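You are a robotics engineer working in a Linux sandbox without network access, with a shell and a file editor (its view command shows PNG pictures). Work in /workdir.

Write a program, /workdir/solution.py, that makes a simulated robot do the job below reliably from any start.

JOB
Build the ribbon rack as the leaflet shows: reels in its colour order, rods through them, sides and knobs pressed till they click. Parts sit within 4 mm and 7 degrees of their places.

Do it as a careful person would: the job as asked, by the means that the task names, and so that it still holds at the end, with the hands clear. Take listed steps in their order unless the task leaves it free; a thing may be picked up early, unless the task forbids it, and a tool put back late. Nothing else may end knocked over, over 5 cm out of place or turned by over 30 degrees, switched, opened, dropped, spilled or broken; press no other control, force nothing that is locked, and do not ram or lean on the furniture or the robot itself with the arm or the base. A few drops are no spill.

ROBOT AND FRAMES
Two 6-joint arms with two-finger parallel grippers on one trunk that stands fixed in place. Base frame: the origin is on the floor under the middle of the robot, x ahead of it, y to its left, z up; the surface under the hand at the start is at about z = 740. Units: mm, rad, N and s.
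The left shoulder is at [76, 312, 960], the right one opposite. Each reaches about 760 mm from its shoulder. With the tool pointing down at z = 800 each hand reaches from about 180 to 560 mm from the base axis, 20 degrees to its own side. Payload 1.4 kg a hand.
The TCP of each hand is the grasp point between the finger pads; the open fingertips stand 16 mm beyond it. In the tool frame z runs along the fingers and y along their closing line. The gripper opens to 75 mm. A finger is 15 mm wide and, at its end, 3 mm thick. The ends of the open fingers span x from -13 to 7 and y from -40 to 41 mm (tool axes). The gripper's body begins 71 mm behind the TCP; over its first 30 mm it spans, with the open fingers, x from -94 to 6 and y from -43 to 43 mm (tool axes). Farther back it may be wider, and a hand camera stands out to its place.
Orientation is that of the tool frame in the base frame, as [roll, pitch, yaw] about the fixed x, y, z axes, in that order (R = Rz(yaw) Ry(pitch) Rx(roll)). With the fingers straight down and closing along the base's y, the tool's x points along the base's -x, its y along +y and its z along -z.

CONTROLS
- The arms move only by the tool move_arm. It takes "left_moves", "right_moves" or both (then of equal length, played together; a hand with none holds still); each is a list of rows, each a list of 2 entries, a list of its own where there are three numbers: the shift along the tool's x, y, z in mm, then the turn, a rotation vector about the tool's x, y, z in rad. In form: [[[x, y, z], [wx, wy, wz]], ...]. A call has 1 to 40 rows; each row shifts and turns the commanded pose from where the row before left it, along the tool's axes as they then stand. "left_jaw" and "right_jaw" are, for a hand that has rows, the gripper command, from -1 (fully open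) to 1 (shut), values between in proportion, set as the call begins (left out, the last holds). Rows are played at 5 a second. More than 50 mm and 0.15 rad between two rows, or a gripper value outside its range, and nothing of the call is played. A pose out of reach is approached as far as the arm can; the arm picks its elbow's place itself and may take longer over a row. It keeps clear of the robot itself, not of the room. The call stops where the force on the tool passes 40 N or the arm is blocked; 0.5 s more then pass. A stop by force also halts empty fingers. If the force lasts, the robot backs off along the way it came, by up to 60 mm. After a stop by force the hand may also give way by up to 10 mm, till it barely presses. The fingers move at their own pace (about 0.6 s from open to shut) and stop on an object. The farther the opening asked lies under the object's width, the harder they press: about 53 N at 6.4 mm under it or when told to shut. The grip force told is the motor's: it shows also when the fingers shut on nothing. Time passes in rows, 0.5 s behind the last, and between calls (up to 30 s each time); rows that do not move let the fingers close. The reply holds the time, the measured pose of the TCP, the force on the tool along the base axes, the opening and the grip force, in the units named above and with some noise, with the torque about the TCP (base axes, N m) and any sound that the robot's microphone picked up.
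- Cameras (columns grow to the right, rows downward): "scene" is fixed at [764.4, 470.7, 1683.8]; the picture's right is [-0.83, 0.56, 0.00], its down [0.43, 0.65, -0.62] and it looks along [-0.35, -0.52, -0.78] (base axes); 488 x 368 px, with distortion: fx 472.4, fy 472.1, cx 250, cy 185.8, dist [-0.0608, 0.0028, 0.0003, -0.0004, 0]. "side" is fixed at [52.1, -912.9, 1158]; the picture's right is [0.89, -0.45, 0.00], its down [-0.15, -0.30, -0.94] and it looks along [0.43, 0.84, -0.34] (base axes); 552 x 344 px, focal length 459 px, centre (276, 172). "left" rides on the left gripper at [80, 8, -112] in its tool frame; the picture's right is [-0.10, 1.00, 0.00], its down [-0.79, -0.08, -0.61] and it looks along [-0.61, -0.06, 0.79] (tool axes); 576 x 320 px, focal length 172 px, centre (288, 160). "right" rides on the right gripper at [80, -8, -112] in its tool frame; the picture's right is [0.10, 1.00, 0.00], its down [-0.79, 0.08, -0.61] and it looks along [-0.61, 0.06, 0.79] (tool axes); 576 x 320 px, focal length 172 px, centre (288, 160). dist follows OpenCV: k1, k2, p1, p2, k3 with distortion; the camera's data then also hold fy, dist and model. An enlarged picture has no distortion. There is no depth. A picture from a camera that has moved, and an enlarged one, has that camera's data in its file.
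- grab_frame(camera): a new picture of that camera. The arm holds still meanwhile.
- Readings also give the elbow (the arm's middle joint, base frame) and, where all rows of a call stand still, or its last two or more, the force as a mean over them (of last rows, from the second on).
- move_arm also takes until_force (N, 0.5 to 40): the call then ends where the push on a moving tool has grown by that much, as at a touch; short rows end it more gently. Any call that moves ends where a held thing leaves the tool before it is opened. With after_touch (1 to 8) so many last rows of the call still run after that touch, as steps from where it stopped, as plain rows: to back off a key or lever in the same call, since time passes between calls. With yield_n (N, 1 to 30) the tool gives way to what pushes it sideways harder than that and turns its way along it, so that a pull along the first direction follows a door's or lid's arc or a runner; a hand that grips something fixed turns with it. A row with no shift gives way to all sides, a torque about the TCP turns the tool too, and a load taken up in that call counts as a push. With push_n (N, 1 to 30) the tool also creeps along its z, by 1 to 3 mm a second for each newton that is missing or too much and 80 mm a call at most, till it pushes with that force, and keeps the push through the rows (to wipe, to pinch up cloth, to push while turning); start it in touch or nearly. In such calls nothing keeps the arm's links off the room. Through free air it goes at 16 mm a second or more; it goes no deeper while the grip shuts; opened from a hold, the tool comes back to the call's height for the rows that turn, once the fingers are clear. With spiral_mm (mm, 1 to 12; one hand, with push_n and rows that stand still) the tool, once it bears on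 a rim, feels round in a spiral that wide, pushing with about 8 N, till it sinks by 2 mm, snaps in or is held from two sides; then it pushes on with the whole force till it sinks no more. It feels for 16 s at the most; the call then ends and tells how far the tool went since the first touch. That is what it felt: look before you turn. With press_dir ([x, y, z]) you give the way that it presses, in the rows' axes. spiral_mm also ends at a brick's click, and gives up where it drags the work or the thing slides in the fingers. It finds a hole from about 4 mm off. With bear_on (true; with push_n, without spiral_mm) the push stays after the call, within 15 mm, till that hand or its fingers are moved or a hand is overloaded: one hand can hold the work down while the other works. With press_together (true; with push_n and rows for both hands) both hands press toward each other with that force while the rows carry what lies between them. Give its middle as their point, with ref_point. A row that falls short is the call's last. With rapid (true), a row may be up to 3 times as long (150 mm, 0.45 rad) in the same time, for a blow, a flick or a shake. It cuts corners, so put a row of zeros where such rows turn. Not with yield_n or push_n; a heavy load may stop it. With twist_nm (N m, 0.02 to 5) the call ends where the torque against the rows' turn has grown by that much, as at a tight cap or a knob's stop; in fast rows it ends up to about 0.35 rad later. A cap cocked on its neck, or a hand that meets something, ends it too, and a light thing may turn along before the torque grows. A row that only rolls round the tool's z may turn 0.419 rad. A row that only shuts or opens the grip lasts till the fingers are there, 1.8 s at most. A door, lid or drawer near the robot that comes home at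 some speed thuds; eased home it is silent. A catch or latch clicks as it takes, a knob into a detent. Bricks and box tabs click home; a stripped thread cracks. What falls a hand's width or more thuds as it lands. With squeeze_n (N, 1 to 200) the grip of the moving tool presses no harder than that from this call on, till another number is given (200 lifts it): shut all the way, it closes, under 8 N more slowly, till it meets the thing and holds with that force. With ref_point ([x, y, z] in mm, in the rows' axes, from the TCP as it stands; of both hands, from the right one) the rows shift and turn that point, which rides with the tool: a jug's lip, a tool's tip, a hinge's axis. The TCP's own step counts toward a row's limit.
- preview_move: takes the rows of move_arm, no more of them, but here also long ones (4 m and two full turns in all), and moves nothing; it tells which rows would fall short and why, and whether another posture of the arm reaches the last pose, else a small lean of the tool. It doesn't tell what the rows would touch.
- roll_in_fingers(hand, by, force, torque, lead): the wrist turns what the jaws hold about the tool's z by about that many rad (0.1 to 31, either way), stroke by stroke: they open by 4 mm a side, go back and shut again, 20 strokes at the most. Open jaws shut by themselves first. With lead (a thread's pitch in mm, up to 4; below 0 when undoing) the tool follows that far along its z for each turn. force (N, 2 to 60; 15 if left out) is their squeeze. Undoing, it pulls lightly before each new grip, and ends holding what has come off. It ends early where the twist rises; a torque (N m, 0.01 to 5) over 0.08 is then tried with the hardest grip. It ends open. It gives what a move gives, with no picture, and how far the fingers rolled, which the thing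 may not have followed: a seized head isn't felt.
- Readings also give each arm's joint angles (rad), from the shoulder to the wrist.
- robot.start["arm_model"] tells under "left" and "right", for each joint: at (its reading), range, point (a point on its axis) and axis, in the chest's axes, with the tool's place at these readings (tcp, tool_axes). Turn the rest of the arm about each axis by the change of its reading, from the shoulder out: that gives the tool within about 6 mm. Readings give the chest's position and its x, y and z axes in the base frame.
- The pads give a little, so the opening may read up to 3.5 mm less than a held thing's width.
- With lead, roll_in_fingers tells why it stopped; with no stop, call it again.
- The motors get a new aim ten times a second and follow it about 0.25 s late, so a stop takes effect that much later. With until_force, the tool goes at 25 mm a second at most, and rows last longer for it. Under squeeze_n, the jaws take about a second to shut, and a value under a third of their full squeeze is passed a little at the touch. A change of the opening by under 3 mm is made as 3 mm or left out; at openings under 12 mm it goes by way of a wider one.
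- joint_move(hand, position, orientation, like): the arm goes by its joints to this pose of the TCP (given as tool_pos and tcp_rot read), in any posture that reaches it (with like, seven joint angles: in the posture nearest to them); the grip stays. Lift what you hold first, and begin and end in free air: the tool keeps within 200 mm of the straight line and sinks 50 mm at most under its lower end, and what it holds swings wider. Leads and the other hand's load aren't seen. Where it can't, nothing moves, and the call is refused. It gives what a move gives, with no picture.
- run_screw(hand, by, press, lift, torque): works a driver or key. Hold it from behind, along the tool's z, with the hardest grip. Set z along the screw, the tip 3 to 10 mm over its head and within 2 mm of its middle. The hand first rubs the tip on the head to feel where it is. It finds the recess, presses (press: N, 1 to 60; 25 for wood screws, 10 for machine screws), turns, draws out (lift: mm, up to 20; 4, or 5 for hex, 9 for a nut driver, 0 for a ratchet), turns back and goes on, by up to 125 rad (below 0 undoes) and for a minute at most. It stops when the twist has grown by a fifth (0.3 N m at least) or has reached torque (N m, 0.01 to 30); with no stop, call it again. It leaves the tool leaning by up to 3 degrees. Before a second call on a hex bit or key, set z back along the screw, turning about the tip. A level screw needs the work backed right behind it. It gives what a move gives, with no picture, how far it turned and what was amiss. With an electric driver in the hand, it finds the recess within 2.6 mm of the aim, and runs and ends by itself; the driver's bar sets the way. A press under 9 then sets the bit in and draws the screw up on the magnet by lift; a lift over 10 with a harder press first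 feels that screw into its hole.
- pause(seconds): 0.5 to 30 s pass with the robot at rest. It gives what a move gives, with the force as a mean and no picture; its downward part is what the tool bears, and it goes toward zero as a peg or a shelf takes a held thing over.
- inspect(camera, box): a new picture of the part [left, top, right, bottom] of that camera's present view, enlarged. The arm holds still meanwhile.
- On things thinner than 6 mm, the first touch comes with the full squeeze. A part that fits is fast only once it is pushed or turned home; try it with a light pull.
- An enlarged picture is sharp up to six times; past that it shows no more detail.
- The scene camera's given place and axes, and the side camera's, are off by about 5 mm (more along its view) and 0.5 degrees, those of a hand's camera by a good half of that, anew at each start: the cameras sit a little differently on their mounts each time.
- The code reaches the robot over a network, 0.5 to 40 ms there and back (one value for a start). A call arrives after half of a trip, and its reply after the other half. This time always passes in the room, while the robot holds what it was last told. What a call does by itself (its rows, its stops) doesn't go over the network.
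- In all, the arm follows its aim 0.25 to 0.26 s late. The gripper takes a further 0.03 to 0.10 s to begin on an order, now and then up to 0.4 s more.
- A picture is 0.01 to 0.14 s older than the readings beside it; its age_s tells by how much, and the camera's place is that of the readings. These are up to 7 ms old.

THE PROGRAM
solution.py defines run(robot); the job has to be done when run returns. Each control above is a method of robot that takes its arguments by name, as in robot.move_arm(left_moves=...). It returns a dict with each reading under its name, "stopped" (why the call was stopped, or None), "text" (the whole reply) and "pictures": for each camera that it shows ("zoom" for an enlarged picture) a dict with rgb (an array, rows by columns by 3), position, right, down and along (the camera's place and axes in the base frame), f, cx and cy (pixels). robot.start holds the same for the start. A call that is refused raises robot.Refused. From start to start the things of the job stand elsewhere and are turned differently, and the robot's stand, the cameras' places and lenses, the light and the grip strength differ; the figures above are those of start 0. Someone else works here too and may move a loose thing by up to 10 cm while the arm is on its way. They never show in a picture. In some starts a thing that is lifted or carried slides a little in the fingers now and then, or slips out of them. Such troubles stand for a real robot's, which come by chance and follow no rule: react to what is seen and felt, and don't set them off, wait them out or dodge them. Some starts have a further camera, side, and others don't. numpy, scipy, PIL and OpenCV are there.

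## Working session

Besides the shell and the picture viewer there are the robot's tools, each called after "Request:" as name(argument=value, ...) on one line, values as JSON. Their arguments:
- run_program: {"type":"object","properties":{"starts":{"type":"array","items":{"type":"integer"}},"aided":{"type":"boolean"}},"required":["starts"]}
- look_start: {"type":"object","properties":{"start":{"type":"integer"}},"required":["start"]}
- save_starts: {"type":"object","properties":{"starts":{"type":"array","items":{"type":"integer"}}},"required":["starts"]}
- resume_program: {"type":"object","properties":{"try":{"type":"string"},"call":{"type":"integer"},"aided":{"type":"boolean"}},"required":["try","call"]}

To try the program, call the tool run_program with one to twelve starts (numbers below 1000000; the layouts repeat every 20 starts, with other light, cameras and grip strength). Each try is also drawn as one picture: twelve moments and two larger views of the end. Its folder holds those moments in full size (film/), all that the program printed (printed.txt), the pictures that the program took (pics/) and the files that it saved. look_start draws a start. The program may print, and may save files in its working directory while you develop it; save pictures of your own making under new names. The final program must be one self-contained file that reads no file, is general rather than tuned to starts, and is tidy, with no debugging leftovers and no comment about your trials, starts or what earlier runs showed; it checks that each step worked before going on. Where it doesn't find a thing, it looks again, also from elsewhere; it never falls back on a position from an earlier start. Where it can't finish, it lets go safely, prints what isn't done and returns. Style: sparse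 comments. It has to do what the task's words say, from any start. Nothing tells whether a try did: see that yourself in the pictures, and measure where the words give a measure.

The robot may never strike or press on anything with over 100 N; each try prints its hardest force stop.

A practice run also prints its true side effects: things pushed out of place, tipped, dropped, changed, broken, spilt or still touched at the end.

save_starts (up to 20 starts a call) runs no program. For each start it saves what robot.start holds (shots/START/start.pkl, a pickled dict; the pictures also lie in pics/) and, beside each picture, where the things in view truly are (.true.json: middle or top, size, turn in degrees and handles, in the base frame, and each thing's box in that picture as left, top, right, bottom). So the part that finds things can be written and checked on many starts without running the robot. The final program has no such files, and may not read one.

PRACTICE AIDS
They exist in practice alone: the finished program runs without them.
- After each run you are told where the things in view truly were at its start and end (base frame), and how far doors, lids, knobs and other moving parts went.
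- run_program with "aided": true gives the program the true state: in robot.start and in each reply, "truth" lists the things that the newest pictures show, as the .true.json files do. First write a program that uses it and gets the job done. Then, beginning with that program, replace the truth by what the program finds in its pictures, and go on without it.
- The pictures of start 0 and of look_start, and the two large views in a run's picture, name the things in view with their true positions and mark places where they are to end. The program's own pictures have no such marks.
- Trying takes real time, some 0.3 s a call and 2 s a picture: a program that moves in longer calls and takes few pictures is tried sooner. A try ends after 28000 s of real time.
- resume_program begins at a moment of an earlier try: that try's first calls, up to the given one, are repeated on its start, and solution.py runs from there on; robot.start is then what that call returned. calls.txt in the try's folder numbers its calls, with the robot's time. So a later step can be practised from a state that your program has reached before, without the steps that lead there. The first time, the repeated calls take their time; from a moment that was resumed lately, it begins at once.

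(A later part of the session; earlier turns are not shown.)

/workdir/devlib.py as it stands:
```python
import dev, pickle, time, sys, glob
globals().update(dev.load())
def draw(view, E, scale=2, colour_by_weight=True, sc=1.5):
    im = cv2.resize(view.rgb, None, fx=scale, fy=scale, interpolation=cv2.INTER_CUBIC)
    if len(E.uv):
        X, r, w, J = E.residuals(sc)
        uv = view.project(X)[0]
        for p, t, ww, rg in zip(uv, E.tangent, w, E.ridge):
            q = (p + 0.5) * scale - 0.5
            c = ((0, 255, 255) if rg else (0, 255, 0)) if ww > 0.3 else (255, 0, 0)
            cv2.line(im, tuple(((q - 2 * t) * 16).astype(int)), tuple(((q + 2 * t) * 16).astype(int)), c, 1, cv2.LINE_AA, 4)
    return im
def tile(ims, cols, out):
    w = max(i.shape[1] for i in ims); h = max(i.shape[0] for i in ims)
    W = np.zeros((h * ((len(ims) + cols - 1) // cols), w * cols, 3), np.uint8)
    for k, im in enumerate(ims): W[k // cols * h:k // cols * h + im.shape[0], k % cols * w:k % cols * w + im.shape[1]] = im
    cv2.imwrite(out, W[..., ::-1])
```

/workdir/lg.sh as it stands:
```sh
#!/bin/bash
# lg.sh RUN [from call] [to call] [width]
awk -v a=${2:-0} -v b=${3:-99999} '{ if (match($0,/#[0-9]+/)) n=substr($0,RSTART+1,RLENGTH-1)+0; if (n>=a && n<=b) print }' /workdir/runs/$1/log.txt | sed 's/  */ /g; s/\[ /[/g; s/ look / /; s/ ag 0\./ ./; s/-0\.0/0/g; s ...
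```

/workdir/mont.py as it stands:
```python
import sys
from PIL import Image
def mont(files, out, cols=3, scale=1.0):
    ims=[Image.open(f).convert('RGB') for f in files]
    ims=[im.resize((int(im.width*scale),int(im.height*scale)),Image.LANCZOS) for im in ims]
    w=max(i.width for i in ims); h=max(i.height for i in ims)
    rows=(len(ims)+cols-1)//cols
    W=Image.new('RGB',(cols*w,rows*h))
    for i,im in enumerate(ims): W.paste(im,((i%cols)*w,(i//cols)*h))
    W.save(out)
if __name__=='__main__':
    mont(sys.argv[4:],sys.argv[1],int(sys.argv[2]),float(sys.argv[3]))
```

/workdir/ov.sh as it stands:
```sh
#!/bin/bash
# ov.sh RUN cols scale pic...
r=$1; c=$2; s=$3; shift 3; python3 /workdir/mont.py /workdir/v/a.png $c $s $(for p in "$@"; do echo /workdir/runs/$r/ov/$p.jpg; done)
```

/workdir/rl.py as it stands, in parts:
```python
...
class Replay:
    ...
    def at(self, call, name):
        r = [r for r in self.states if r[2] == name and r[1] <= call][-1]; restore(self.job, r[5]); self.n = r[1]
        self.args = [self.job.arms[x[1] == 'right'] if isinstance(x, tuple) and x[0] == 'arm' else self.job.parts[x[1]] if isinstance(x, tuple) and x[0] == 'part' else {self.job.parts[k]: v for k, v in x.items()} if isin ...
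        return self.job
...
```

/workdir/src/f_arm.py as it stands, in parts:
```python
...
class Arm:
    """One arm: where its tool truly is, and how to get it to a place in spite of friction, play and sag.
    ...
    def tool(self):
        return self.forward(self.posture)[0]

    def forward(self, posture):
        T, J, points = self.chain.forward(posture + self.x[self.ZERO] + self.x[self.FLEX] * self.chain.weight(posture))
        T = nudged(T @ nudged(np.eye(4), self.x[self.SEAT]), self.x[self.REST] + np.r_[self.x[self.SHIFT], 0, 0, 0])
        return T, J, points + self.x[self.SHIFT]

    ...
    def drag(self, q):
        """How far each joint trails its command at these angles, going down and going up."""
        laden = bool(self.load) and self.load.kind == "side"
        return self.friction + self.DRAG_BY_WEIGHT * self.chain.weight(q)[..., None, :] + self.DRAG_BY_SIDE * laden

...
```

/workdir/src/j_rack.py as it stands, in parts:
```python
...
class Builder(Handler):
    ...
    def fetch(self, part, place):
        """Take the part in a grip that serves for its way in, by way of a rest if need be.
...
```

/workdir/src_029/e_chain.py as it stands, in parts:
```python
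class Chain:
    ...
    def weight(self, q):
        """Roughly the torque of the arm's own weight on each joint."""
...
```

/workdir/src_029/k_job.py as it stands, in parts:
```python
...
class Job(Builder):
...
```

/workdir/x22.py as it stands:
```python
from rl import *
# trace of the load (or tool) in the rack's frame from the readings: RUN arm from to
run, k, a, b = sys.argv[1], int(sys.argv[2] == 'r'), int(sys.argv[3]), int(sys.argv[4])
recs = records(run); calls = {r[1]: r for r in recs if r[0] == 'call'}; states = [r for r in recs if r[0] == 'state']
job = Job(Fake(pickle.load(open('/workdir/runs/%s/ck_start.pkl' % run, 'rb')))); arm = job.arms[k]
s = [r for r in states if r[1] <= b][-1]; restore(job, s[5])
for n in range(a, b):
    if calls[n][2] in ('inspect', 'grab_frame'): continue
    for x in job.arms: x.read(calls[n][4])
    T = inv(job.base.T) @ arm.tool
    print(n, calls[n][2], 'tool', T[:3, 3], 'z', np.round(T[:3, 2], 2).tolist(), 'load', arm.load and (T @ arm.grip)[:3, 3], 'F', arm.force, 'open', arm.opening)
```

View /workdir/v/a.png

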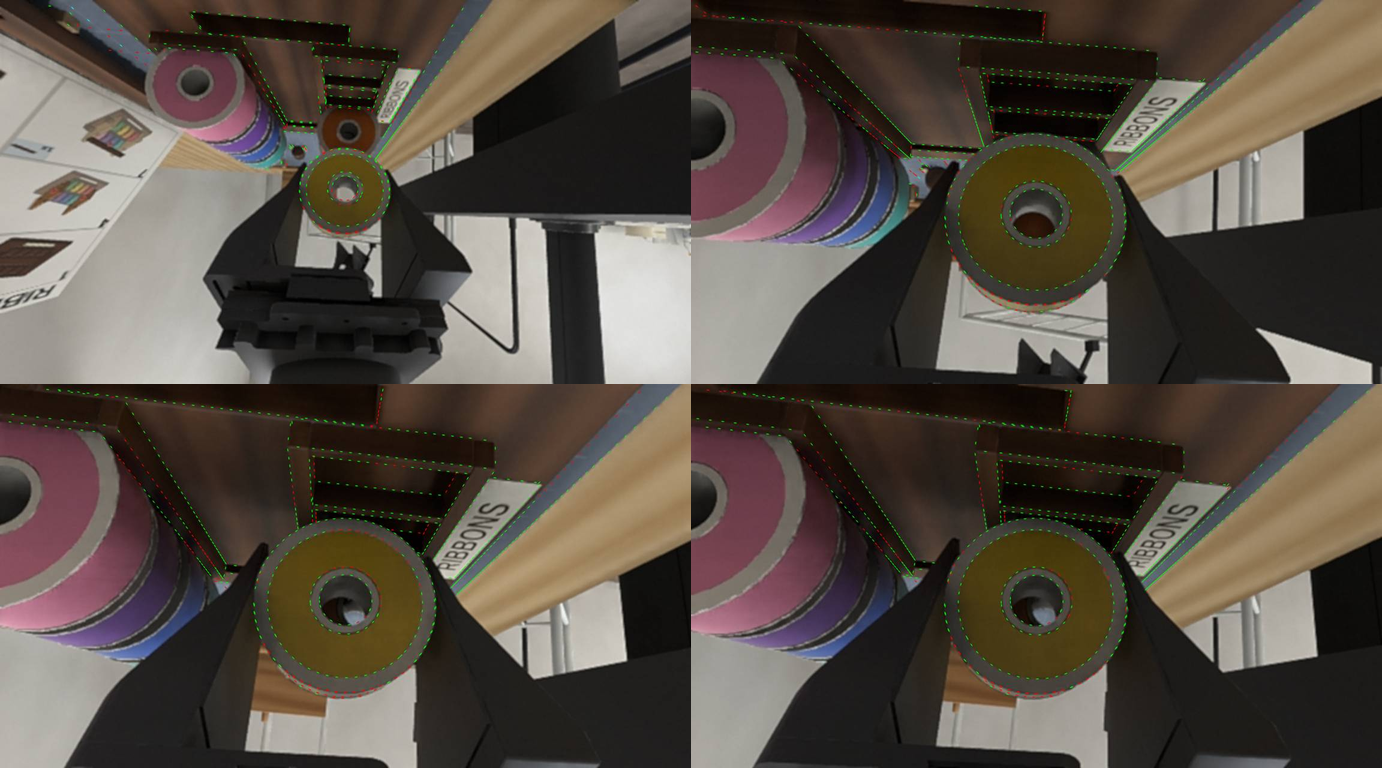

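```bash
cd /workdir && cat >> rl.py <<'P'
class Rerun(Replay):
    """Serves every recorded reply in turn, so that the same code can be stepped through."""
    def __getattr__(self, name):
        if name in ('move_arm', 'joint_move', 'pause'):
            def f(**kw):
                self.n += 1; r = self.calls[self.n]; assert r[2] == name, (self.n, r[2], name); return r[4]
            return f
        raise AttributeError(name)
P
cat > t26.py <<'P'
from rl import *
R = Rerun(sys.argv[1]); job = R.at(int(sys.argv[2]), 'fetch'); part = R.args[0]; a, b = int(sys.argv[3]), int(sys.argv[4])
aims0, play0 = Arm.aims, Job.play
def aims(self, path): self.want = np.array(path); self.from_ = self.posture; return aims0(self, path)
def play(self, aims, *x, **k):
    r = play0(self, aims, *x, **k)
    for arm in aims:
        if R.n >= a:
            ii = lambda v: np.round(1000 * v).astype(int)
            print(R.n, 'step', ii(arm.want[-1] - arm.from_), 'lead', ii(arm.aim - arm.want[-1]), 'miss', ii(arm.posture - arm.want[-1]), 'mm', arm.tool[:3, 3] - arm.forward(arm.want[-1])[0][:3, 3], 'rows', len(arm.want))
    if R.n >= b: print(np.round(1000 * arm.drag(arm.q)), arm.q, arm.chain.weight(arm.q)); sys.exit()
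    return r
Arm.aims, Job.play = aims, play
getattr(job, 'set_' + part.kind)(*job.fetch(part, job.places[part]), job.places[part])
P
python3 t26.py 029_start51 162 176 192; python3 t26.py 029_start57 232 266 274
```

```text
176 step [   0  -73 -100  174    0    0] lead [-10 -34 -51  34 -22  15] miss [ -3 -11  22 -15  -4   0] mm [ 0.1 -1.5 -0.0] rows 10
177 step [-520 -948 1499 -299 -342 -526] lead [-10 -13  -4 -16 -24 -18] miss [-11  18 -16  17   0 -18] mm [ 2.8 -2.5 -1.2] rows 25
179 step [  42  115   85 -260   -5   63] lead [ 15  31   0 -20 -24  21] miss [ -7  14 -12   8   1  -7] mm [ 2.5 -1.8 -1.6] rows 9
181 step [ 11 -14  12 -11   8  15] lead [ 17  27   4 -23 -24  24] miss [-4  7  0 13  2 -7] mm [-2.6 -2.1 -2.2] rows 7
182 step [  4  -7   0 -13  -2   7] lead [ 19  24   4 -27 -25  27] miss [-1 -2  2  0  0 -3] mm [ 0.0 -0.5  0.1] rows 7
183 step [ 11  46  12 -68   2  17] lead [ 20  25   3 -27  26  28] miss [-6  8 -6  1 -2 -7] mm [ 2.0 -0.9 -0.7] rows 7
184 step [-17  -8   4  25  -3 -26] lead [ -5 -20   3  31 -25 -12] miss [  3   8  -2   5 -21 -10] mm [-2.5  3.3  0.0] rows 4
185 step [-12  -8   1   5  19  -3] lead [ -5 -20   3  31  26 -12] miss [  8   8  -1  -1 -19  -5] mm [-2.3  4.5 -0.1] rows 4
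186 step [ 84 -25 -20  11 156  89] lead [ 20 -20 -45  31  26  28] miss [ -1   4 -18  11 -10  -1] mm [4.0 2.3 2.8] rows 9
187 step [ 87  -2 -18  24 143  67] lead [ 20  25 -46  31  27  28] miss [ -8  -4 -26  16 -21  10] mm [7.0 3.9 7.0] rows 9
188 step [  6   5  55 -44  20 -13] lead [ 20  25   3 -27  27 -12] miss [ -5 -15 -26   0 -20   1] mm [11.9  6.5 10.2] rows 10
189 step [-2 15 39 -9 19 -9] lead [ -5  25   3 -27  27 -12] miss [ -7 -16 -25 -14 -32   7] mm [14.3  8.7 11.6] rows 11
190 step [  1  15  27  18  30 -15] lead [ 20  25   3  31  27 -12] miss [ -1 -15 -27 -16 -33   6] mm [14.3 10.6 11.7] rows 11
192 step [  0 -41 -16  58   0   0] lead [ 20 -20 -46  31  59 -18] miss [ 10   5 -17   3  35  -2] mm [ 6.4 -0.7  0.5] rows 5
[[ -2.0 -19.0 -45.0 -26.0 -21.0 -11.0]
 [ 17.0  24.0   3.0  30.0  24.0  27.0]] [ 0.4  0.2  2.4  0.3  1.0 -1.2] [-0.0  5.4  3.7  0.3  0.2  0.0]
266 step [  29   72   29 -103   11   22] lead [ 12  29  13 -21  19  13] miss [-2  4 -3 -1 -1 -3] mm [ 0.6 -0.4 -1.0] rows 8
268 step [ -1  18  26 -52 -23  -3] lead [-10  27  14 -21 -17 -18] miss [ 1  0  0 -1  7  0] mm [ 0.5 -0.8 -0.1] rows 7
269 step [-15  -4   8  -2  -7 -15] lead [-10 -34  14 -21 -17 -18] miss [ 4  4 -3 -1  1 -2] mm [ 0.3  1.7 -0.8] rows 4
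270 step [ 53  20 -48  60 118  60] lead [ 12  27 -23  26  19  15] miss [ 1 -5 -6  7 -8  4] mm [1.0 2.1 3.6] rows 8
271 step [ 57  43 -59  67 122  61] lead [ 12  28 -23  26  19  15] miss [ -1 -11 -14  17  -9  -8] mm [1.6 1.8 7.5] rows 9
272 step [  1  20  20 -33   9   8] lead [ 12  28  14 -21  19  14] miss [ -1  -9 -12  20  25   1] mm [ 2.6 -4.0  6.4] rows 8
273 step [  7  13   6 -16 -26   5] lead [ 12  28  14 -21 -17  15] miss [ -6 -13  -6  16  24  -2] mm [ 2.5 -6.1  6.3] rows 6
274 step [ 11  16   1 -12 -25   7] lead [ 12  28  14 -21 -17  15] miss [-11 -15  -1  12  25  -3] mm [ 2.6 -8.2  6.3] rows 7
[[ -7.0 -33.0 -22.0 -19.0 -15.0 -16.0]
 [  9.0  26.0  13.0  24.0  18.0  13.0]] [0.3 0.8 1.5 1.0 1.8 1.9] [-0.0 10.0  4.3 -0.1 -0.1  0.0]
```

```bash
cd /workdir && ./lg.sh 029_start57 344 411 170 | grep -v "stops so\|^ *glide" | head -70;  ./lg.sh 029_start57 454 480 170 | grep -v "stops so\|^ *glide" | head -20; ./lg.sh 029_start57 612 630 170 | grep -v "stops so" | head -24
```

```text
#344 t639 install green reel
 TRUTH yellow reel off by [1.4 -29.3 -9.2] at [-43.5 -42 36] yaw 63 tilt 0
 missing p102 .74 {'right side': np.float64(0.34)}
 #347 t645 put_down right
 #347 t645 shed right
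 #351 t657 pick green reel right cost 3.3 w54 z[0 0.3 -1] rest None
 #354 r p103 .67 d0.5 b0.60 | 0.69 [-76.5 -232.3 19.8] r [58.1 -3.2] err [2 2.3 -2.8]
 #356 r p104 .70 d0.8 b0.60 | 0.65 [-77.8 -232.5 19] r [58.9 -10.4] err [3.3 2.5 -2]
 settle x3 miss [0.1 -1.9 -3.2] [-0.5 -0.3 0]
 #362 r p105 .55 d0.6 b0.60 | 0.38 [-77.7 -230 19.6] r [59.8 -9.9] slip 0.7 err [0.8 1.5 -2.6]
 #362 t680 find_in_hand right
 refit 0.31 [-77.6 -229.4 19.2] [60.1 -9.6] 2 views
 refit 0.39 [-77.7 -228.7 17.6] [67.2 -8.5] 2 views
 same p106 .22 [0.8 1.5 -2.6]
 #367 t687 set_reel right
 #370 r p107 .63 d1 b0.64 | 0.50 [-42.2 -55.9 102.5] r [12.6 0.6] slip 0.9 err [1.7 1.9 -1.5]
 TRUTH yellow reel off by [3.8 -21.8 -9.2] at [-41.5 -35 36] yaw 63 tilt 0
 #372 r p108 .50 d1.4 b0.59 | 0.24 [-40.6 -42.2 75.9] r [15.6 0] slip 0.6 err [1.4 2.2 -1.9]
 #372 t700 find_in_hand right
 refit 0.30 [-41.2 -42.1 75.9] [15.6 -0.4] 2 views
 refit 0.33 [-41.4 -46.4 73.4] [-13.5 1.4] 2 views
 same p109 .28 [1.4 2.2 -1.9]
 settle x4 miss [4.2 7.7 6.1] [2.8 -1.7 0.3]
 steer x4 miss [6.2 5.1 6.5] [5.1 -4.2 0.5]
 TRUTH yellow reel off by [-1 -82.8 -22.2] at [-46.5 -96 23] yaw 71 tilt 31
 #388 r p110 .43 d1 b0.50 | 0.21 [-47.1 -47.8 58.4] r [12 0.4] slip 0.4 err [2.1 2.7 -0.4]
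 #388 t728 find_in_hand right
 refit 0.14 [-46.3 -47.5 58.4] [12.1 0.3] 2 views
 refit 0.20 [-46.6 -42.9 63.7] [17.4 -0.7] 2 views
 same p111 .03 [2.1 2.7 -0.4]
 settle x4 miss [-1.2 -0.3 -5.9] [-0.7 0.4 -0.1]
 steer x1 miss [0 -0.3 1] [0.3 0.2 -0.2]
 steer x1 miss [0 -0.6 -2] [-0.2 0.2 0.3]
 steer x4 miss [1.3 -4.5 3.7] [-0.5 0.5 -1.4]
 #404 r p112 .44 d1.3 b0.56 | 0.13 [-43.6 -46.7 49.2] r [-0.9 -0.5] slip 0 err [0.9 2 -1.2]
 #404 t756 find_in_hand right
 refit 0.14 [-43.5 -45.9 48.8] [-0.9 -0.9] 2 views
 refit 0.15 [-43.6 -39.7 44.9] [20.4 -1.2] 2 views
 same p113 .05 [1.9 2 -1.2]
 TRUTH green reel off by [-2.6 -9 -2.2] at [-47.5 -48 43] yaw -84 tilt 150
 #411 r p114 .57 d0.4 b0.67 | 0.24 [-46.1 -39 45.6] r [-0.9 1] err [-1.4 -9 -2.6]
#411 t764 install left side
#454 t823 install right side
 #455 t823 pick right side right cost 2 w12 z[0.4 0 -0.9] rest None
 #459 r p125 .66 d0.2 b0.90 | 0.58 [34.7 -374.8 12.5] r [0 0 0.1]
 #461 r p126 .65 d0.7 b0.60 | 0.51 [35 -374.4 12.5] r [0.3 -0.1 -0.1]
 #464 r p127 .59 d0.7 b0.60 | 0.44 [35.3 -375.9 13.5] r [0.1 -0.9 -0.4] slip -0.6
 #466 l p128 .87 d3.5 b0.79
 #466 t847 set_side right
 #469 r p129 .66 d0.4 b0.56 | 0.72 [-0.2 -69.9 106.9] r [-1.3 0.9 -0.2] slip 0.8
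 TRUTH green reel off by [-3.4 -7.5 -7.1] at [-50.5 -56 36] yaw -87 tilt 163
 TRUTH yellow reel off by [-2.7 -95.7 -25.2] at [-46.5 -108 20] yaw 68 tilt 21
 #472 r p130 .62 d0.8 b0.53 | 0.67 [7 -70.1 62.9] r [-3.9 -8.2 -0.7] slip -0.4
 steer x4 miss [16.4 -5.1 16] [-2.4 -5.7 -1.1]
 TRUTH green reel off by [-8.5 -2.5 -5.1] at [-55.5 -51 38] yaw -97 tilt 159
 #479 r p131 .56 d1 b0.51 | 0.23 [15.6 -72 55.3] r [-3.2 -7.6 -0.7] slip 1.6 err [-4.7 0.9 0.2]
 #479 t874 find_in_hand right
 refit 0.24 [11.5 -68.8 89.6] [-3.1 -7.3 -0.8] 2 views
 refit 0.65 [5.6 -68.6 90.9] [-3.1 1.7 -1] 2 views
 slid p132 .33 [1.3 0.6 -1.1]
#615 t1078 install right side
 TRUTH green reel off by [-18 -25.6 -12.1] at [-64.5 -72 31] yaw -48 tilt 165
 TRUTH yellow reel off by [6.6 -107.8 -35.2] at [-36.5 -118 10] yaw 62 tilt 0
 #617 l p163 .88 d0.1 b0.81
 #617 t1078 set_side right
 #620 r p164 .64 d0.9 b0.57 | 0.61 [-1 -66.6 106] r [-0.2 4.1 0.1] slip 4 err [-4.4 0.6 0.3]
 LOOK FAILED r p165 .34
 SNAG the right hand does not know its way
#623 t1085 recover
#627 t1093 install right side
 #627 t1093 put_down right
 #629 r p166 .63 d2.2 b0.60 | 0.74 [-100.1 260.8 34.6] r [0.1 1.9 89.9] slip -0.1 err [1.7 -2.1 1.5]
```

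```bash
cd /workdir && python3 x22.py 029_start58 l 486 497; ./ov.sh 029_start58 2 0.6 138 139 140 141; grep -l "left the tool" runs/*/log.txt
```

```text
486 move_arm tool [-136.2  446.9  229.9] z [0.43, -0.5, -0.75] load None F [1.3 2.1 0.5] open 34.2
487 move_arm tool [-19.5 109.7  63.4] z [-0.04, -0.18, -0.98] load None F [-9.8  5.9  2.1] open 34.2
489 move_arm tool [-24.0 109.7  45.8] z [-0.05, -0.17, -0.98] load None F [-0.6  0.3  4.5] open 34.2
491 move_arm tool [-22.2 109.1  23.7] z [-0.05, -0.18, -0.98] load None F [ 1.2 -1.5  4.8] open 34.2
492 move_arm tool [-24.1 106.7  29.6] z [-0.05, -0.19, -0.98] load None F [ 0.2 -0.4  7.5] open 34.2
493 move_arm tool [-23.0 106.8  29.8] z [-0.05, -0.2, -0.98] load None F [-2.8  0.8  8.0] open 34.5
494 move_arm tool [-20.4 105.6  30.8] z [-0.05, -0.2, -0.98] load None F [-0.7 -0.1  8.6] open 34.5
495 move_arm tool [-17.8 101.1  34.7] z [-0.04, -0.24, -0.97] load None F [-0.1  0.6 11.9] open 0.0
496 pause tool [-17.6 101.0  34.9] z [-0.04, -0.24, -0.97] load None F [-0.4 -0.4 12.1] open 0.0
runs/016_start0/log.txt
runs/025_start39/log.txt
```

View /workdir/v/a.png

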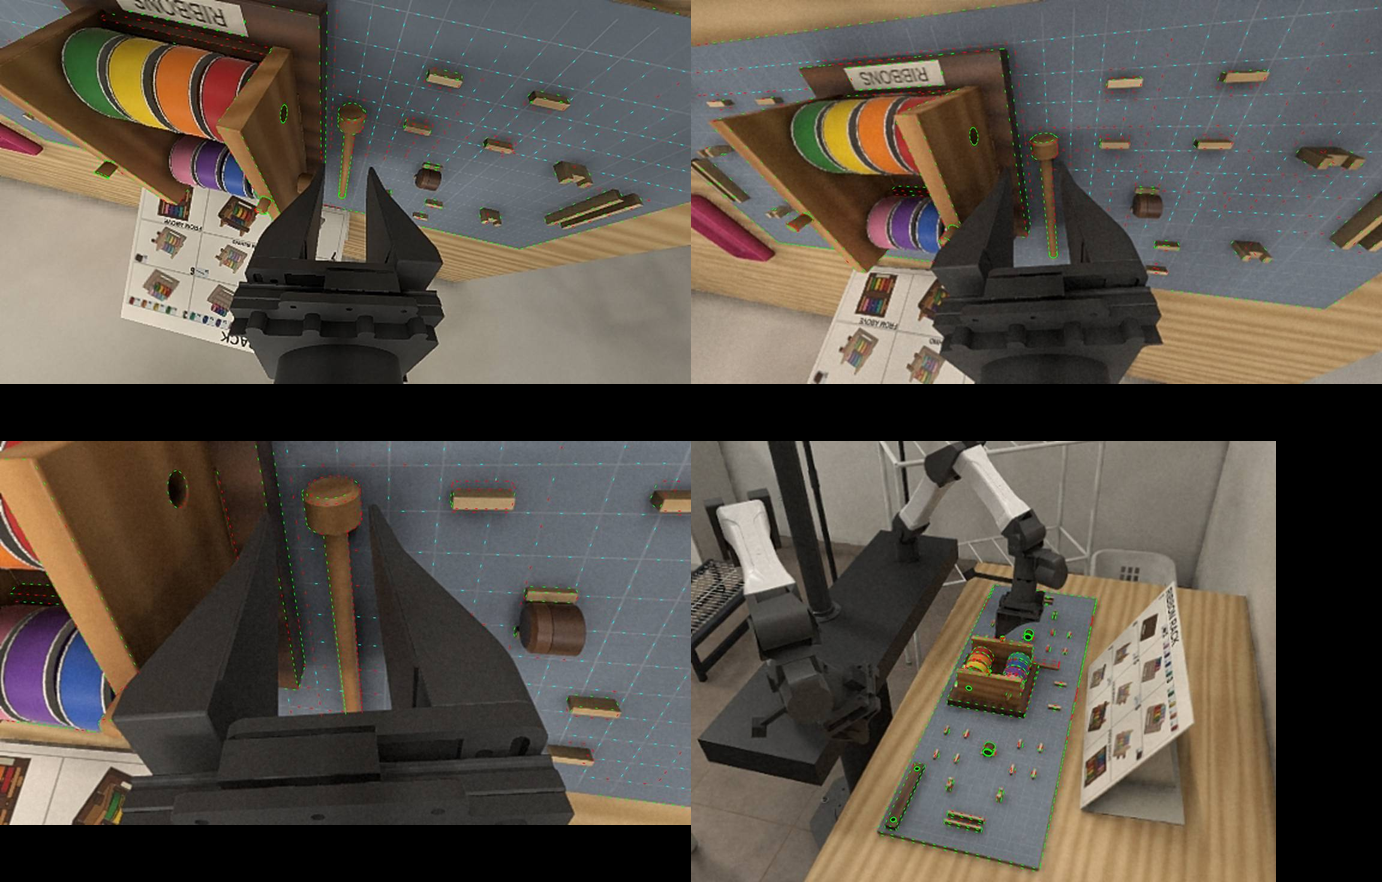

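```bash
cd /workdir && wc -l src/* && cat src/j_rack.py
```

```text
   76 src/a_math.py
  121 src/b_shapes.py
   78 src/c_kit.py
   18 src/c_kit2.py
  183 src/d_vision.py
  103 src/d_vision2.py
   54 src/d_vision3.py
   95 src/d_vision4.py
   58 src/e_chain.py
  152 src/f_arm.py
  274 src/g_cell.py
  157 src/h_plan.py
  107 src/i_a_find.py
  142 src/i_b_handle.py
  260 src/j_rack.py
  147 src/k_job.py
 2025 total
STIR = np.array([(0, 0), (0, 1), (1, 0), (-1, 0), (0, -1), (1, 1.5), (-1, 1.5), (1.5, -1.5), (-1.5, -1.5), (0, 2.5), (0, -2.5)])
BACKING = np.array([turn(EY, roll) @ hold for _, hold in grasps(0, [(0, 11.5, 0)], [-90], EX, (-60, -52, -45), (0, 0, 14))
                    for roll in (0, -12, 12, -24, 24)])


def reel_pose(place, lean, y, z):
    """A reel that leans by so many degrees, the foot of its low flange `y` from the pocket's wall and `z` over the floor."""
    return place @ pose((0, y - 11.7, z - 27)) @ turn(EX, lean) @ pose((0, 10.7, 27))


def side_pose(place, tip, lean, x, y, z):
    """A side that is tipped and leans inward, the low corner of its tenon that far from the slot's inner corner."""
    out = np.sign(place[1, 3])
    return place @ pose((x - 40.6, out * (y - 6.3), z)) @ turn(EY, -tip) @ turn(EX, out * lean) @ pose((40, out * 5.85, 12.3))


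def rail_pose(place, roll, x, y, z):
    """The rail rolled about its underside, which is that far from the pegs' tops."""
    return place @ pose((x, y, z + 4.6)) @ turn(EY, -roll) @ pose(5.75 * EZ)


def way_in(part, place):
    """Poses on the base that one grip must serve for, from the place outwards."""
    if part.kind == "reel":
        return [place, reel_pose(place, 14, 2, 8), reel_pose(place, 14, -9, 54)]
    if part.kind == "side":
        return [place, side_pose(place, 7, 3, 4, 3, 3), side_pose(place, 0, 0, 0, 4, 50)]
    if part.kind == "rail":
        return [place, rail_pose(place, 20, -2.5, 0, 3), rail_pose(place, 0, 0, 0, 35)]
    way = ((0, 80, 0), (0, 165, 0), (0, 175, 20)) if part.kind == "rod" else ((0, -25, 0), (0, -45, 20))
    return [place, *place @ pose(way)]


class Builder(Handler):
    """Putting each kind of part into the rack. Places are poses on the base."""

    def fetch(self, part, place):
        """Take the part in a grip that serves for its way in, by way of a rest if need be.

        Returns the arm, and a function from the part's pose on the base to the tool's pose.
        """
        arms = self.arms[1:] if part.kind == "knob" else self.arms
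        for _ in range(4):
            if all(arm.load is not part for arm in self.arms):
                self.carry = plan_carry(self, part, self.base.T @ way_in(part, place), arms)
                self.pick(part, self.carry)
            arm, rest = self.carry.arm, self.carry.rest
            goal = rest is None and self.aim(arm, self.base.T @ way_in(part, place), 8)
            if goal:
                if part.kind != "reel":
                    self.look(self.other(arm))
                return arm, lambda T: goal(self.base.T @ T)
            self.put_down(arm, rest)
        raise Snag(f"the {part.name} cannot be taken the right way")

    def check_rack(self, seen):
        if seen[self.base] < 0.25:
            self.suspects.add(self.base)
            raise Snag("the rack is not where it was")

    def sits(self, part, place):
        T = inv(place) @ inv(self.base.T) @ part.T
        square = abs(T[1, 1]) if KINDS[part.kind].round else np.abs(np.diag(T)).min()
        return norm(T[:3, 3]) < 3 and square > np.cos(np.radians(5))

    def count_in(self, part, place):
        part.T = self.base.T @ place
        self.built.append(part)

    def let_sit(self, arm, place):
        """Let go of a part that only rests in its place, and see that it does."""
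        part = arm.load
        part.T = self.holding(arm, arm.tool, self.base.T @ place) @ arm.grip
        self.release(arm)
        self.look_at(arm, part)
        if not self.sits(part, place):
            raise Snag(f"the {part.name} does not sit in its place")
        self.count_in(part, place)

    def let_stay(self, arm, place, back):
        part, arm.load = arm.load, None
        self.count_in(part, place)
        self.release(arm, back)

    def set_reel(self, arm, goal, place):
        """Dip one flange into the pocket, slide it up to the wall and stand the reel up."""
        part, up = arm.load, place[:3, :3] @ unit((0, -0.25, 1))

        def at(*how):
            return goal(reel_pose(place, *how))

        self.hover(arm, at(14, 1, 15), up, 30)
        self.check_rack(self.look_held(arm, part.at, 1, least=0.5))
        for _ in range(3):
            self.glide(arm, at(14, 2, 16), pace=8)
            self.look_held(arm, part.at - 10 * EZ)
            middle = arm.grip[:3, 3]
            self.settle(arm, at(14, 2, 15), 10 * up, 1.8, middle, 4)
            if self.steer(arm, at(14, 4.5, 3.5), middle, (3, 2.5, 2)) and self.steer(arm, at(14, -1.5, 3.5), middle, (4, 2.7, 4)):
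                self.glide(arm, at(7, -1, 1.5), pace=3, free=False)
                self.steer(arm, at(0, 0, 0), middle, (3, 3, 3))
                self.look_held(arm, part.at - 10 * EZ)
                if part.at[2] < AXLE + 5:
                    return self.let_sit(arm, place)
            self.glide(arm, nudged(arm.tool, 12 * EZ), pace=5, free=False)
        raise Snag(f"the {part.name} does not go in")

    def set_side(self, arm, goal, place):
        """Slide one corner of the tenon along the pockets' wall into the slot and up to its end, level it and press."""
        part = arm.load

        def at(*how):
            return goal(side_pose(place, *how))

        def depths(**how):
            self.check_rack(self.look_held(arm, apply(self.base.T @ place, 35 * EZ), 1, True, **how))
            return DECK - np.array(sorted(self.in_rack(part, [(-40, 0, -12.3), (40, 0, -12.3)]).tolist()))[:, 2]

        def slide(*stops):
            self.glide(arm, *(at(*how) for how in stops), pace=2.5, free=False)
            return depths()

        def find_slot(push):
            self.glide(arm, at(7, 2.5, 4, 4, 15), pace=8)
            depths()
            if self.steer(arm, at(7, 2.5, 4, 4, 3.5), arm.grip[:3, 3], (3, 3, 2)):
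                slide((7, 2.5, 4, -push, 3.5))
                ways = ((-push, 1), (-push / 2, -6)), ((2, -8),), ((-push, -8),)
                return any(slide(*((7, 2.5, 4, y, z) for y, z in way))[0] > 2 for way in ways)

        self.hover(arm, at(0, 0, 0, 6, 0))
        depths(least=0.55)
        if not any(find_slot(push) for push in (5, 7, 3)):
            raise Snag(f"the {part.name} does not find its slot")
        for push in (4, 6, 8):
            if slide((7, 0.5, 3, 0.4, -6), (7, 0.5, -push, 0.4, -6), (0, 0, -push, 0.4, -7), (0, 0, 0.6, 0.4, -12.3)).min() > 3:
                break
        else:
            raise Snag(f"the {part.name} does not go into its slot")
        for _ in range(3):
            if self.press({arm: (-EZ, apply(self.base.T @ place, 50 * EZ))}):
                return self.let_stay(arm, place, 55 * EZ)
            depths()
            self.glide(arm, at(0, 0, 0.6, 0.4, -12.3), pace=3, free=False)
        raise Snag(f"the {part.name} does not click")

    def set_rod(self, arm, goal, place):
        """Feed the rod in by steps too short to shove the rack, and stir it where it catches."""
        part, tip, hole = arm.load, (0, -148, 0), place[:3, 3]

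        def at(y, aside=(0, 0)):
            return goal(place @ pose((aside[0], y, aside[1])))

        def ends(y):
            turns = (0.015, 0.05, 0.015) if y > 50 else 0.004
            self.look_held(arm, apply(self.base.T, hole), 4 if y > 135 else 2, True, turns, 0.4 * (y > 150))
            return self.in_rack(part, [(0, 0, 0), tip]) - hole

        def feed(y, goal_y, patience):
            beyond, stalls = np.zeros(2), 0
            while y > goal_y and stalls < (patience if y > 14 else 2):
                step = 9 if stalls or y > 139 or 21 < y < 34 else min(22, y - 29) if y > 34 else 24
                aside = beyond + STIR[stalls]
                stir = [at(y + 1, aside)] if stalls else []
                self.glide(arm, *stir, at(max(y - step, -3), aside), pace=4, free=False)
                head, point = ends(y - step)
                beyond = np.clip(beyond + 0.5 * (STIR[stalls] - (point if head[1] > 141 else head)[::2]), -5, 5)
                stalls, y = stalls + 1 if y - head[1] < min(step, y) / 3 else 0, head[1]
                if norm((head + (point - head) * min(y / 148, 1))[::2]) > 4.5:
                    return None
            return y

        self.hover(arm, at(175), least=20)
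        self.check_rack(self.look_held(arm, apply(self.base.T, hole), 1, True, least=0.5))
        for _ in range(5):
            self.glide(arm, at(160), pace=6)
            ends(160)
            self.settle(arm, at(153), 8 * EY, 0.8, apply(arm.grip, tip), 4)
            y = feed(ends(153)[0, 1], 139, 3)
            if y and y < 139:
                break
        else:
            raise Snag(f"the {part.name} does not find its hole")
        y = feed(y, 8, len(STIR))
        if y is None or y > 14:
            raise Snag(f"the {part.name} sticks")
        self.let_stay(arm, place, (0, 40, 25))

    def back_up(self, arm, head):
        """Take hold of the rod's head at that place, with the fingers clear of the side."""
        arm.width, obstacles = KINDS["rod"].widths[0], self.obstacles(arm)
        for hold, posture, room in zip(BACKING, *arm.inverse(self.base.T @ head @ BACKING)):
            if room > 0 and self.room_at(arm, posture, obstacles, arm.width + SPARE, 4) >= 4:
                break
        else:
            raise Snag("the rod's head cannot be held")

        def at(back):
            return nudged(self.base.T @ head @ hold, (0, back, back))

        self.jaws(arm, arm.width + SPARE)
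        self.hover(arm, at(0), unit((0, 1, 1)), 30)
        self.look(arm)
        self.glide(arm, at(12), pace=8)
        self.look(arm, at=apply(self.base.T, head[:3, 3]), zoom=2)
        self.glide(arm, at(0), pace=4, free=False)
        self.grasp(arm, "rod")

    def set_knob(self, arm, goal, place):
        """Push the knob onto the rod's end while the other hand holds the rod's head."""
        part, backer, head = arm.load, self.other(arm), pose((place[0, 3], HEAD_Y, AXLE))

        def at(y):
            return goal(place @ pose(-y * EY))

        def see(zoom=3, least=0):
            return self.look_held(arm, part.at, zoom, turns=0.015, least=least)

        self.hover(arm, at(45), least=20)
        self.check_rack(see(1, 0.35))
        self.glide(arm, at(28), pace=8)
        see()
        self.back_up(backer, head)
        for _ in range(3):
            see()
            self.settle(arm, at(20), -10 * EY, 0.7, arm.grip[:3, 3])
            for y in (10, 0):
                see()
                self.glide(arm, at(y), pace=3, free=False)
            way = self.base.T[:3, 1]
            if self.press({arm: (way, part.at), backer: (-way, apply(self.base.T, head[:3, 3]))}):
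                self.let_stay(arm, place, (0, -40, 25))
                return self.release(backer, (0, 40, 25))
            self.glide(arm, at(24), pace=4, free=False)
        raise Snag(f"the {part.name} does not click")

    def set_rail(self, arm, goal, place):
        """Lower the rail rolled, draw it across till its holes catch the pegs, and roll it level."""
        part = arm.load

        def at(*how):
            return goal(rail_pose(place, *how))

        def see(**how):
            return self.look_held(arm, apply(self.base.T, place[:3, 3]), 1, True, **how)

        self.hover(arm, at(0, 0, 0, 0), least=30)
        self.check_rack(see(least=0.55))
        self.glide(arm, at(20, -2.5, 0, 8), pace=8)
        see()
        self.settle(arm, at(20, -2.5, 0, 8), 10 * EZ, 0.8, arm.grip[:3, 3])
        self.glide(arm, at(20, -2.5, 0, -2), pace=3, free=False)
        see()
        self.glide(arm, at(20, 3, 0, -4), at(0, 1, 0, -6), pace=2.5, free=False)
        see()
        self.glide(arm, at(0, 0, 0, -11), pace=3, free=False)
        see()
        if self.in_rack(part, np.outer((-SIDE_Y, SIDE_Y), EY))[:, 2].max() > place[2, 3] + 5:
            raise Snag(f"the {part.name} does not go onto its pegs")
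        self.let_sit(arm, place)
```

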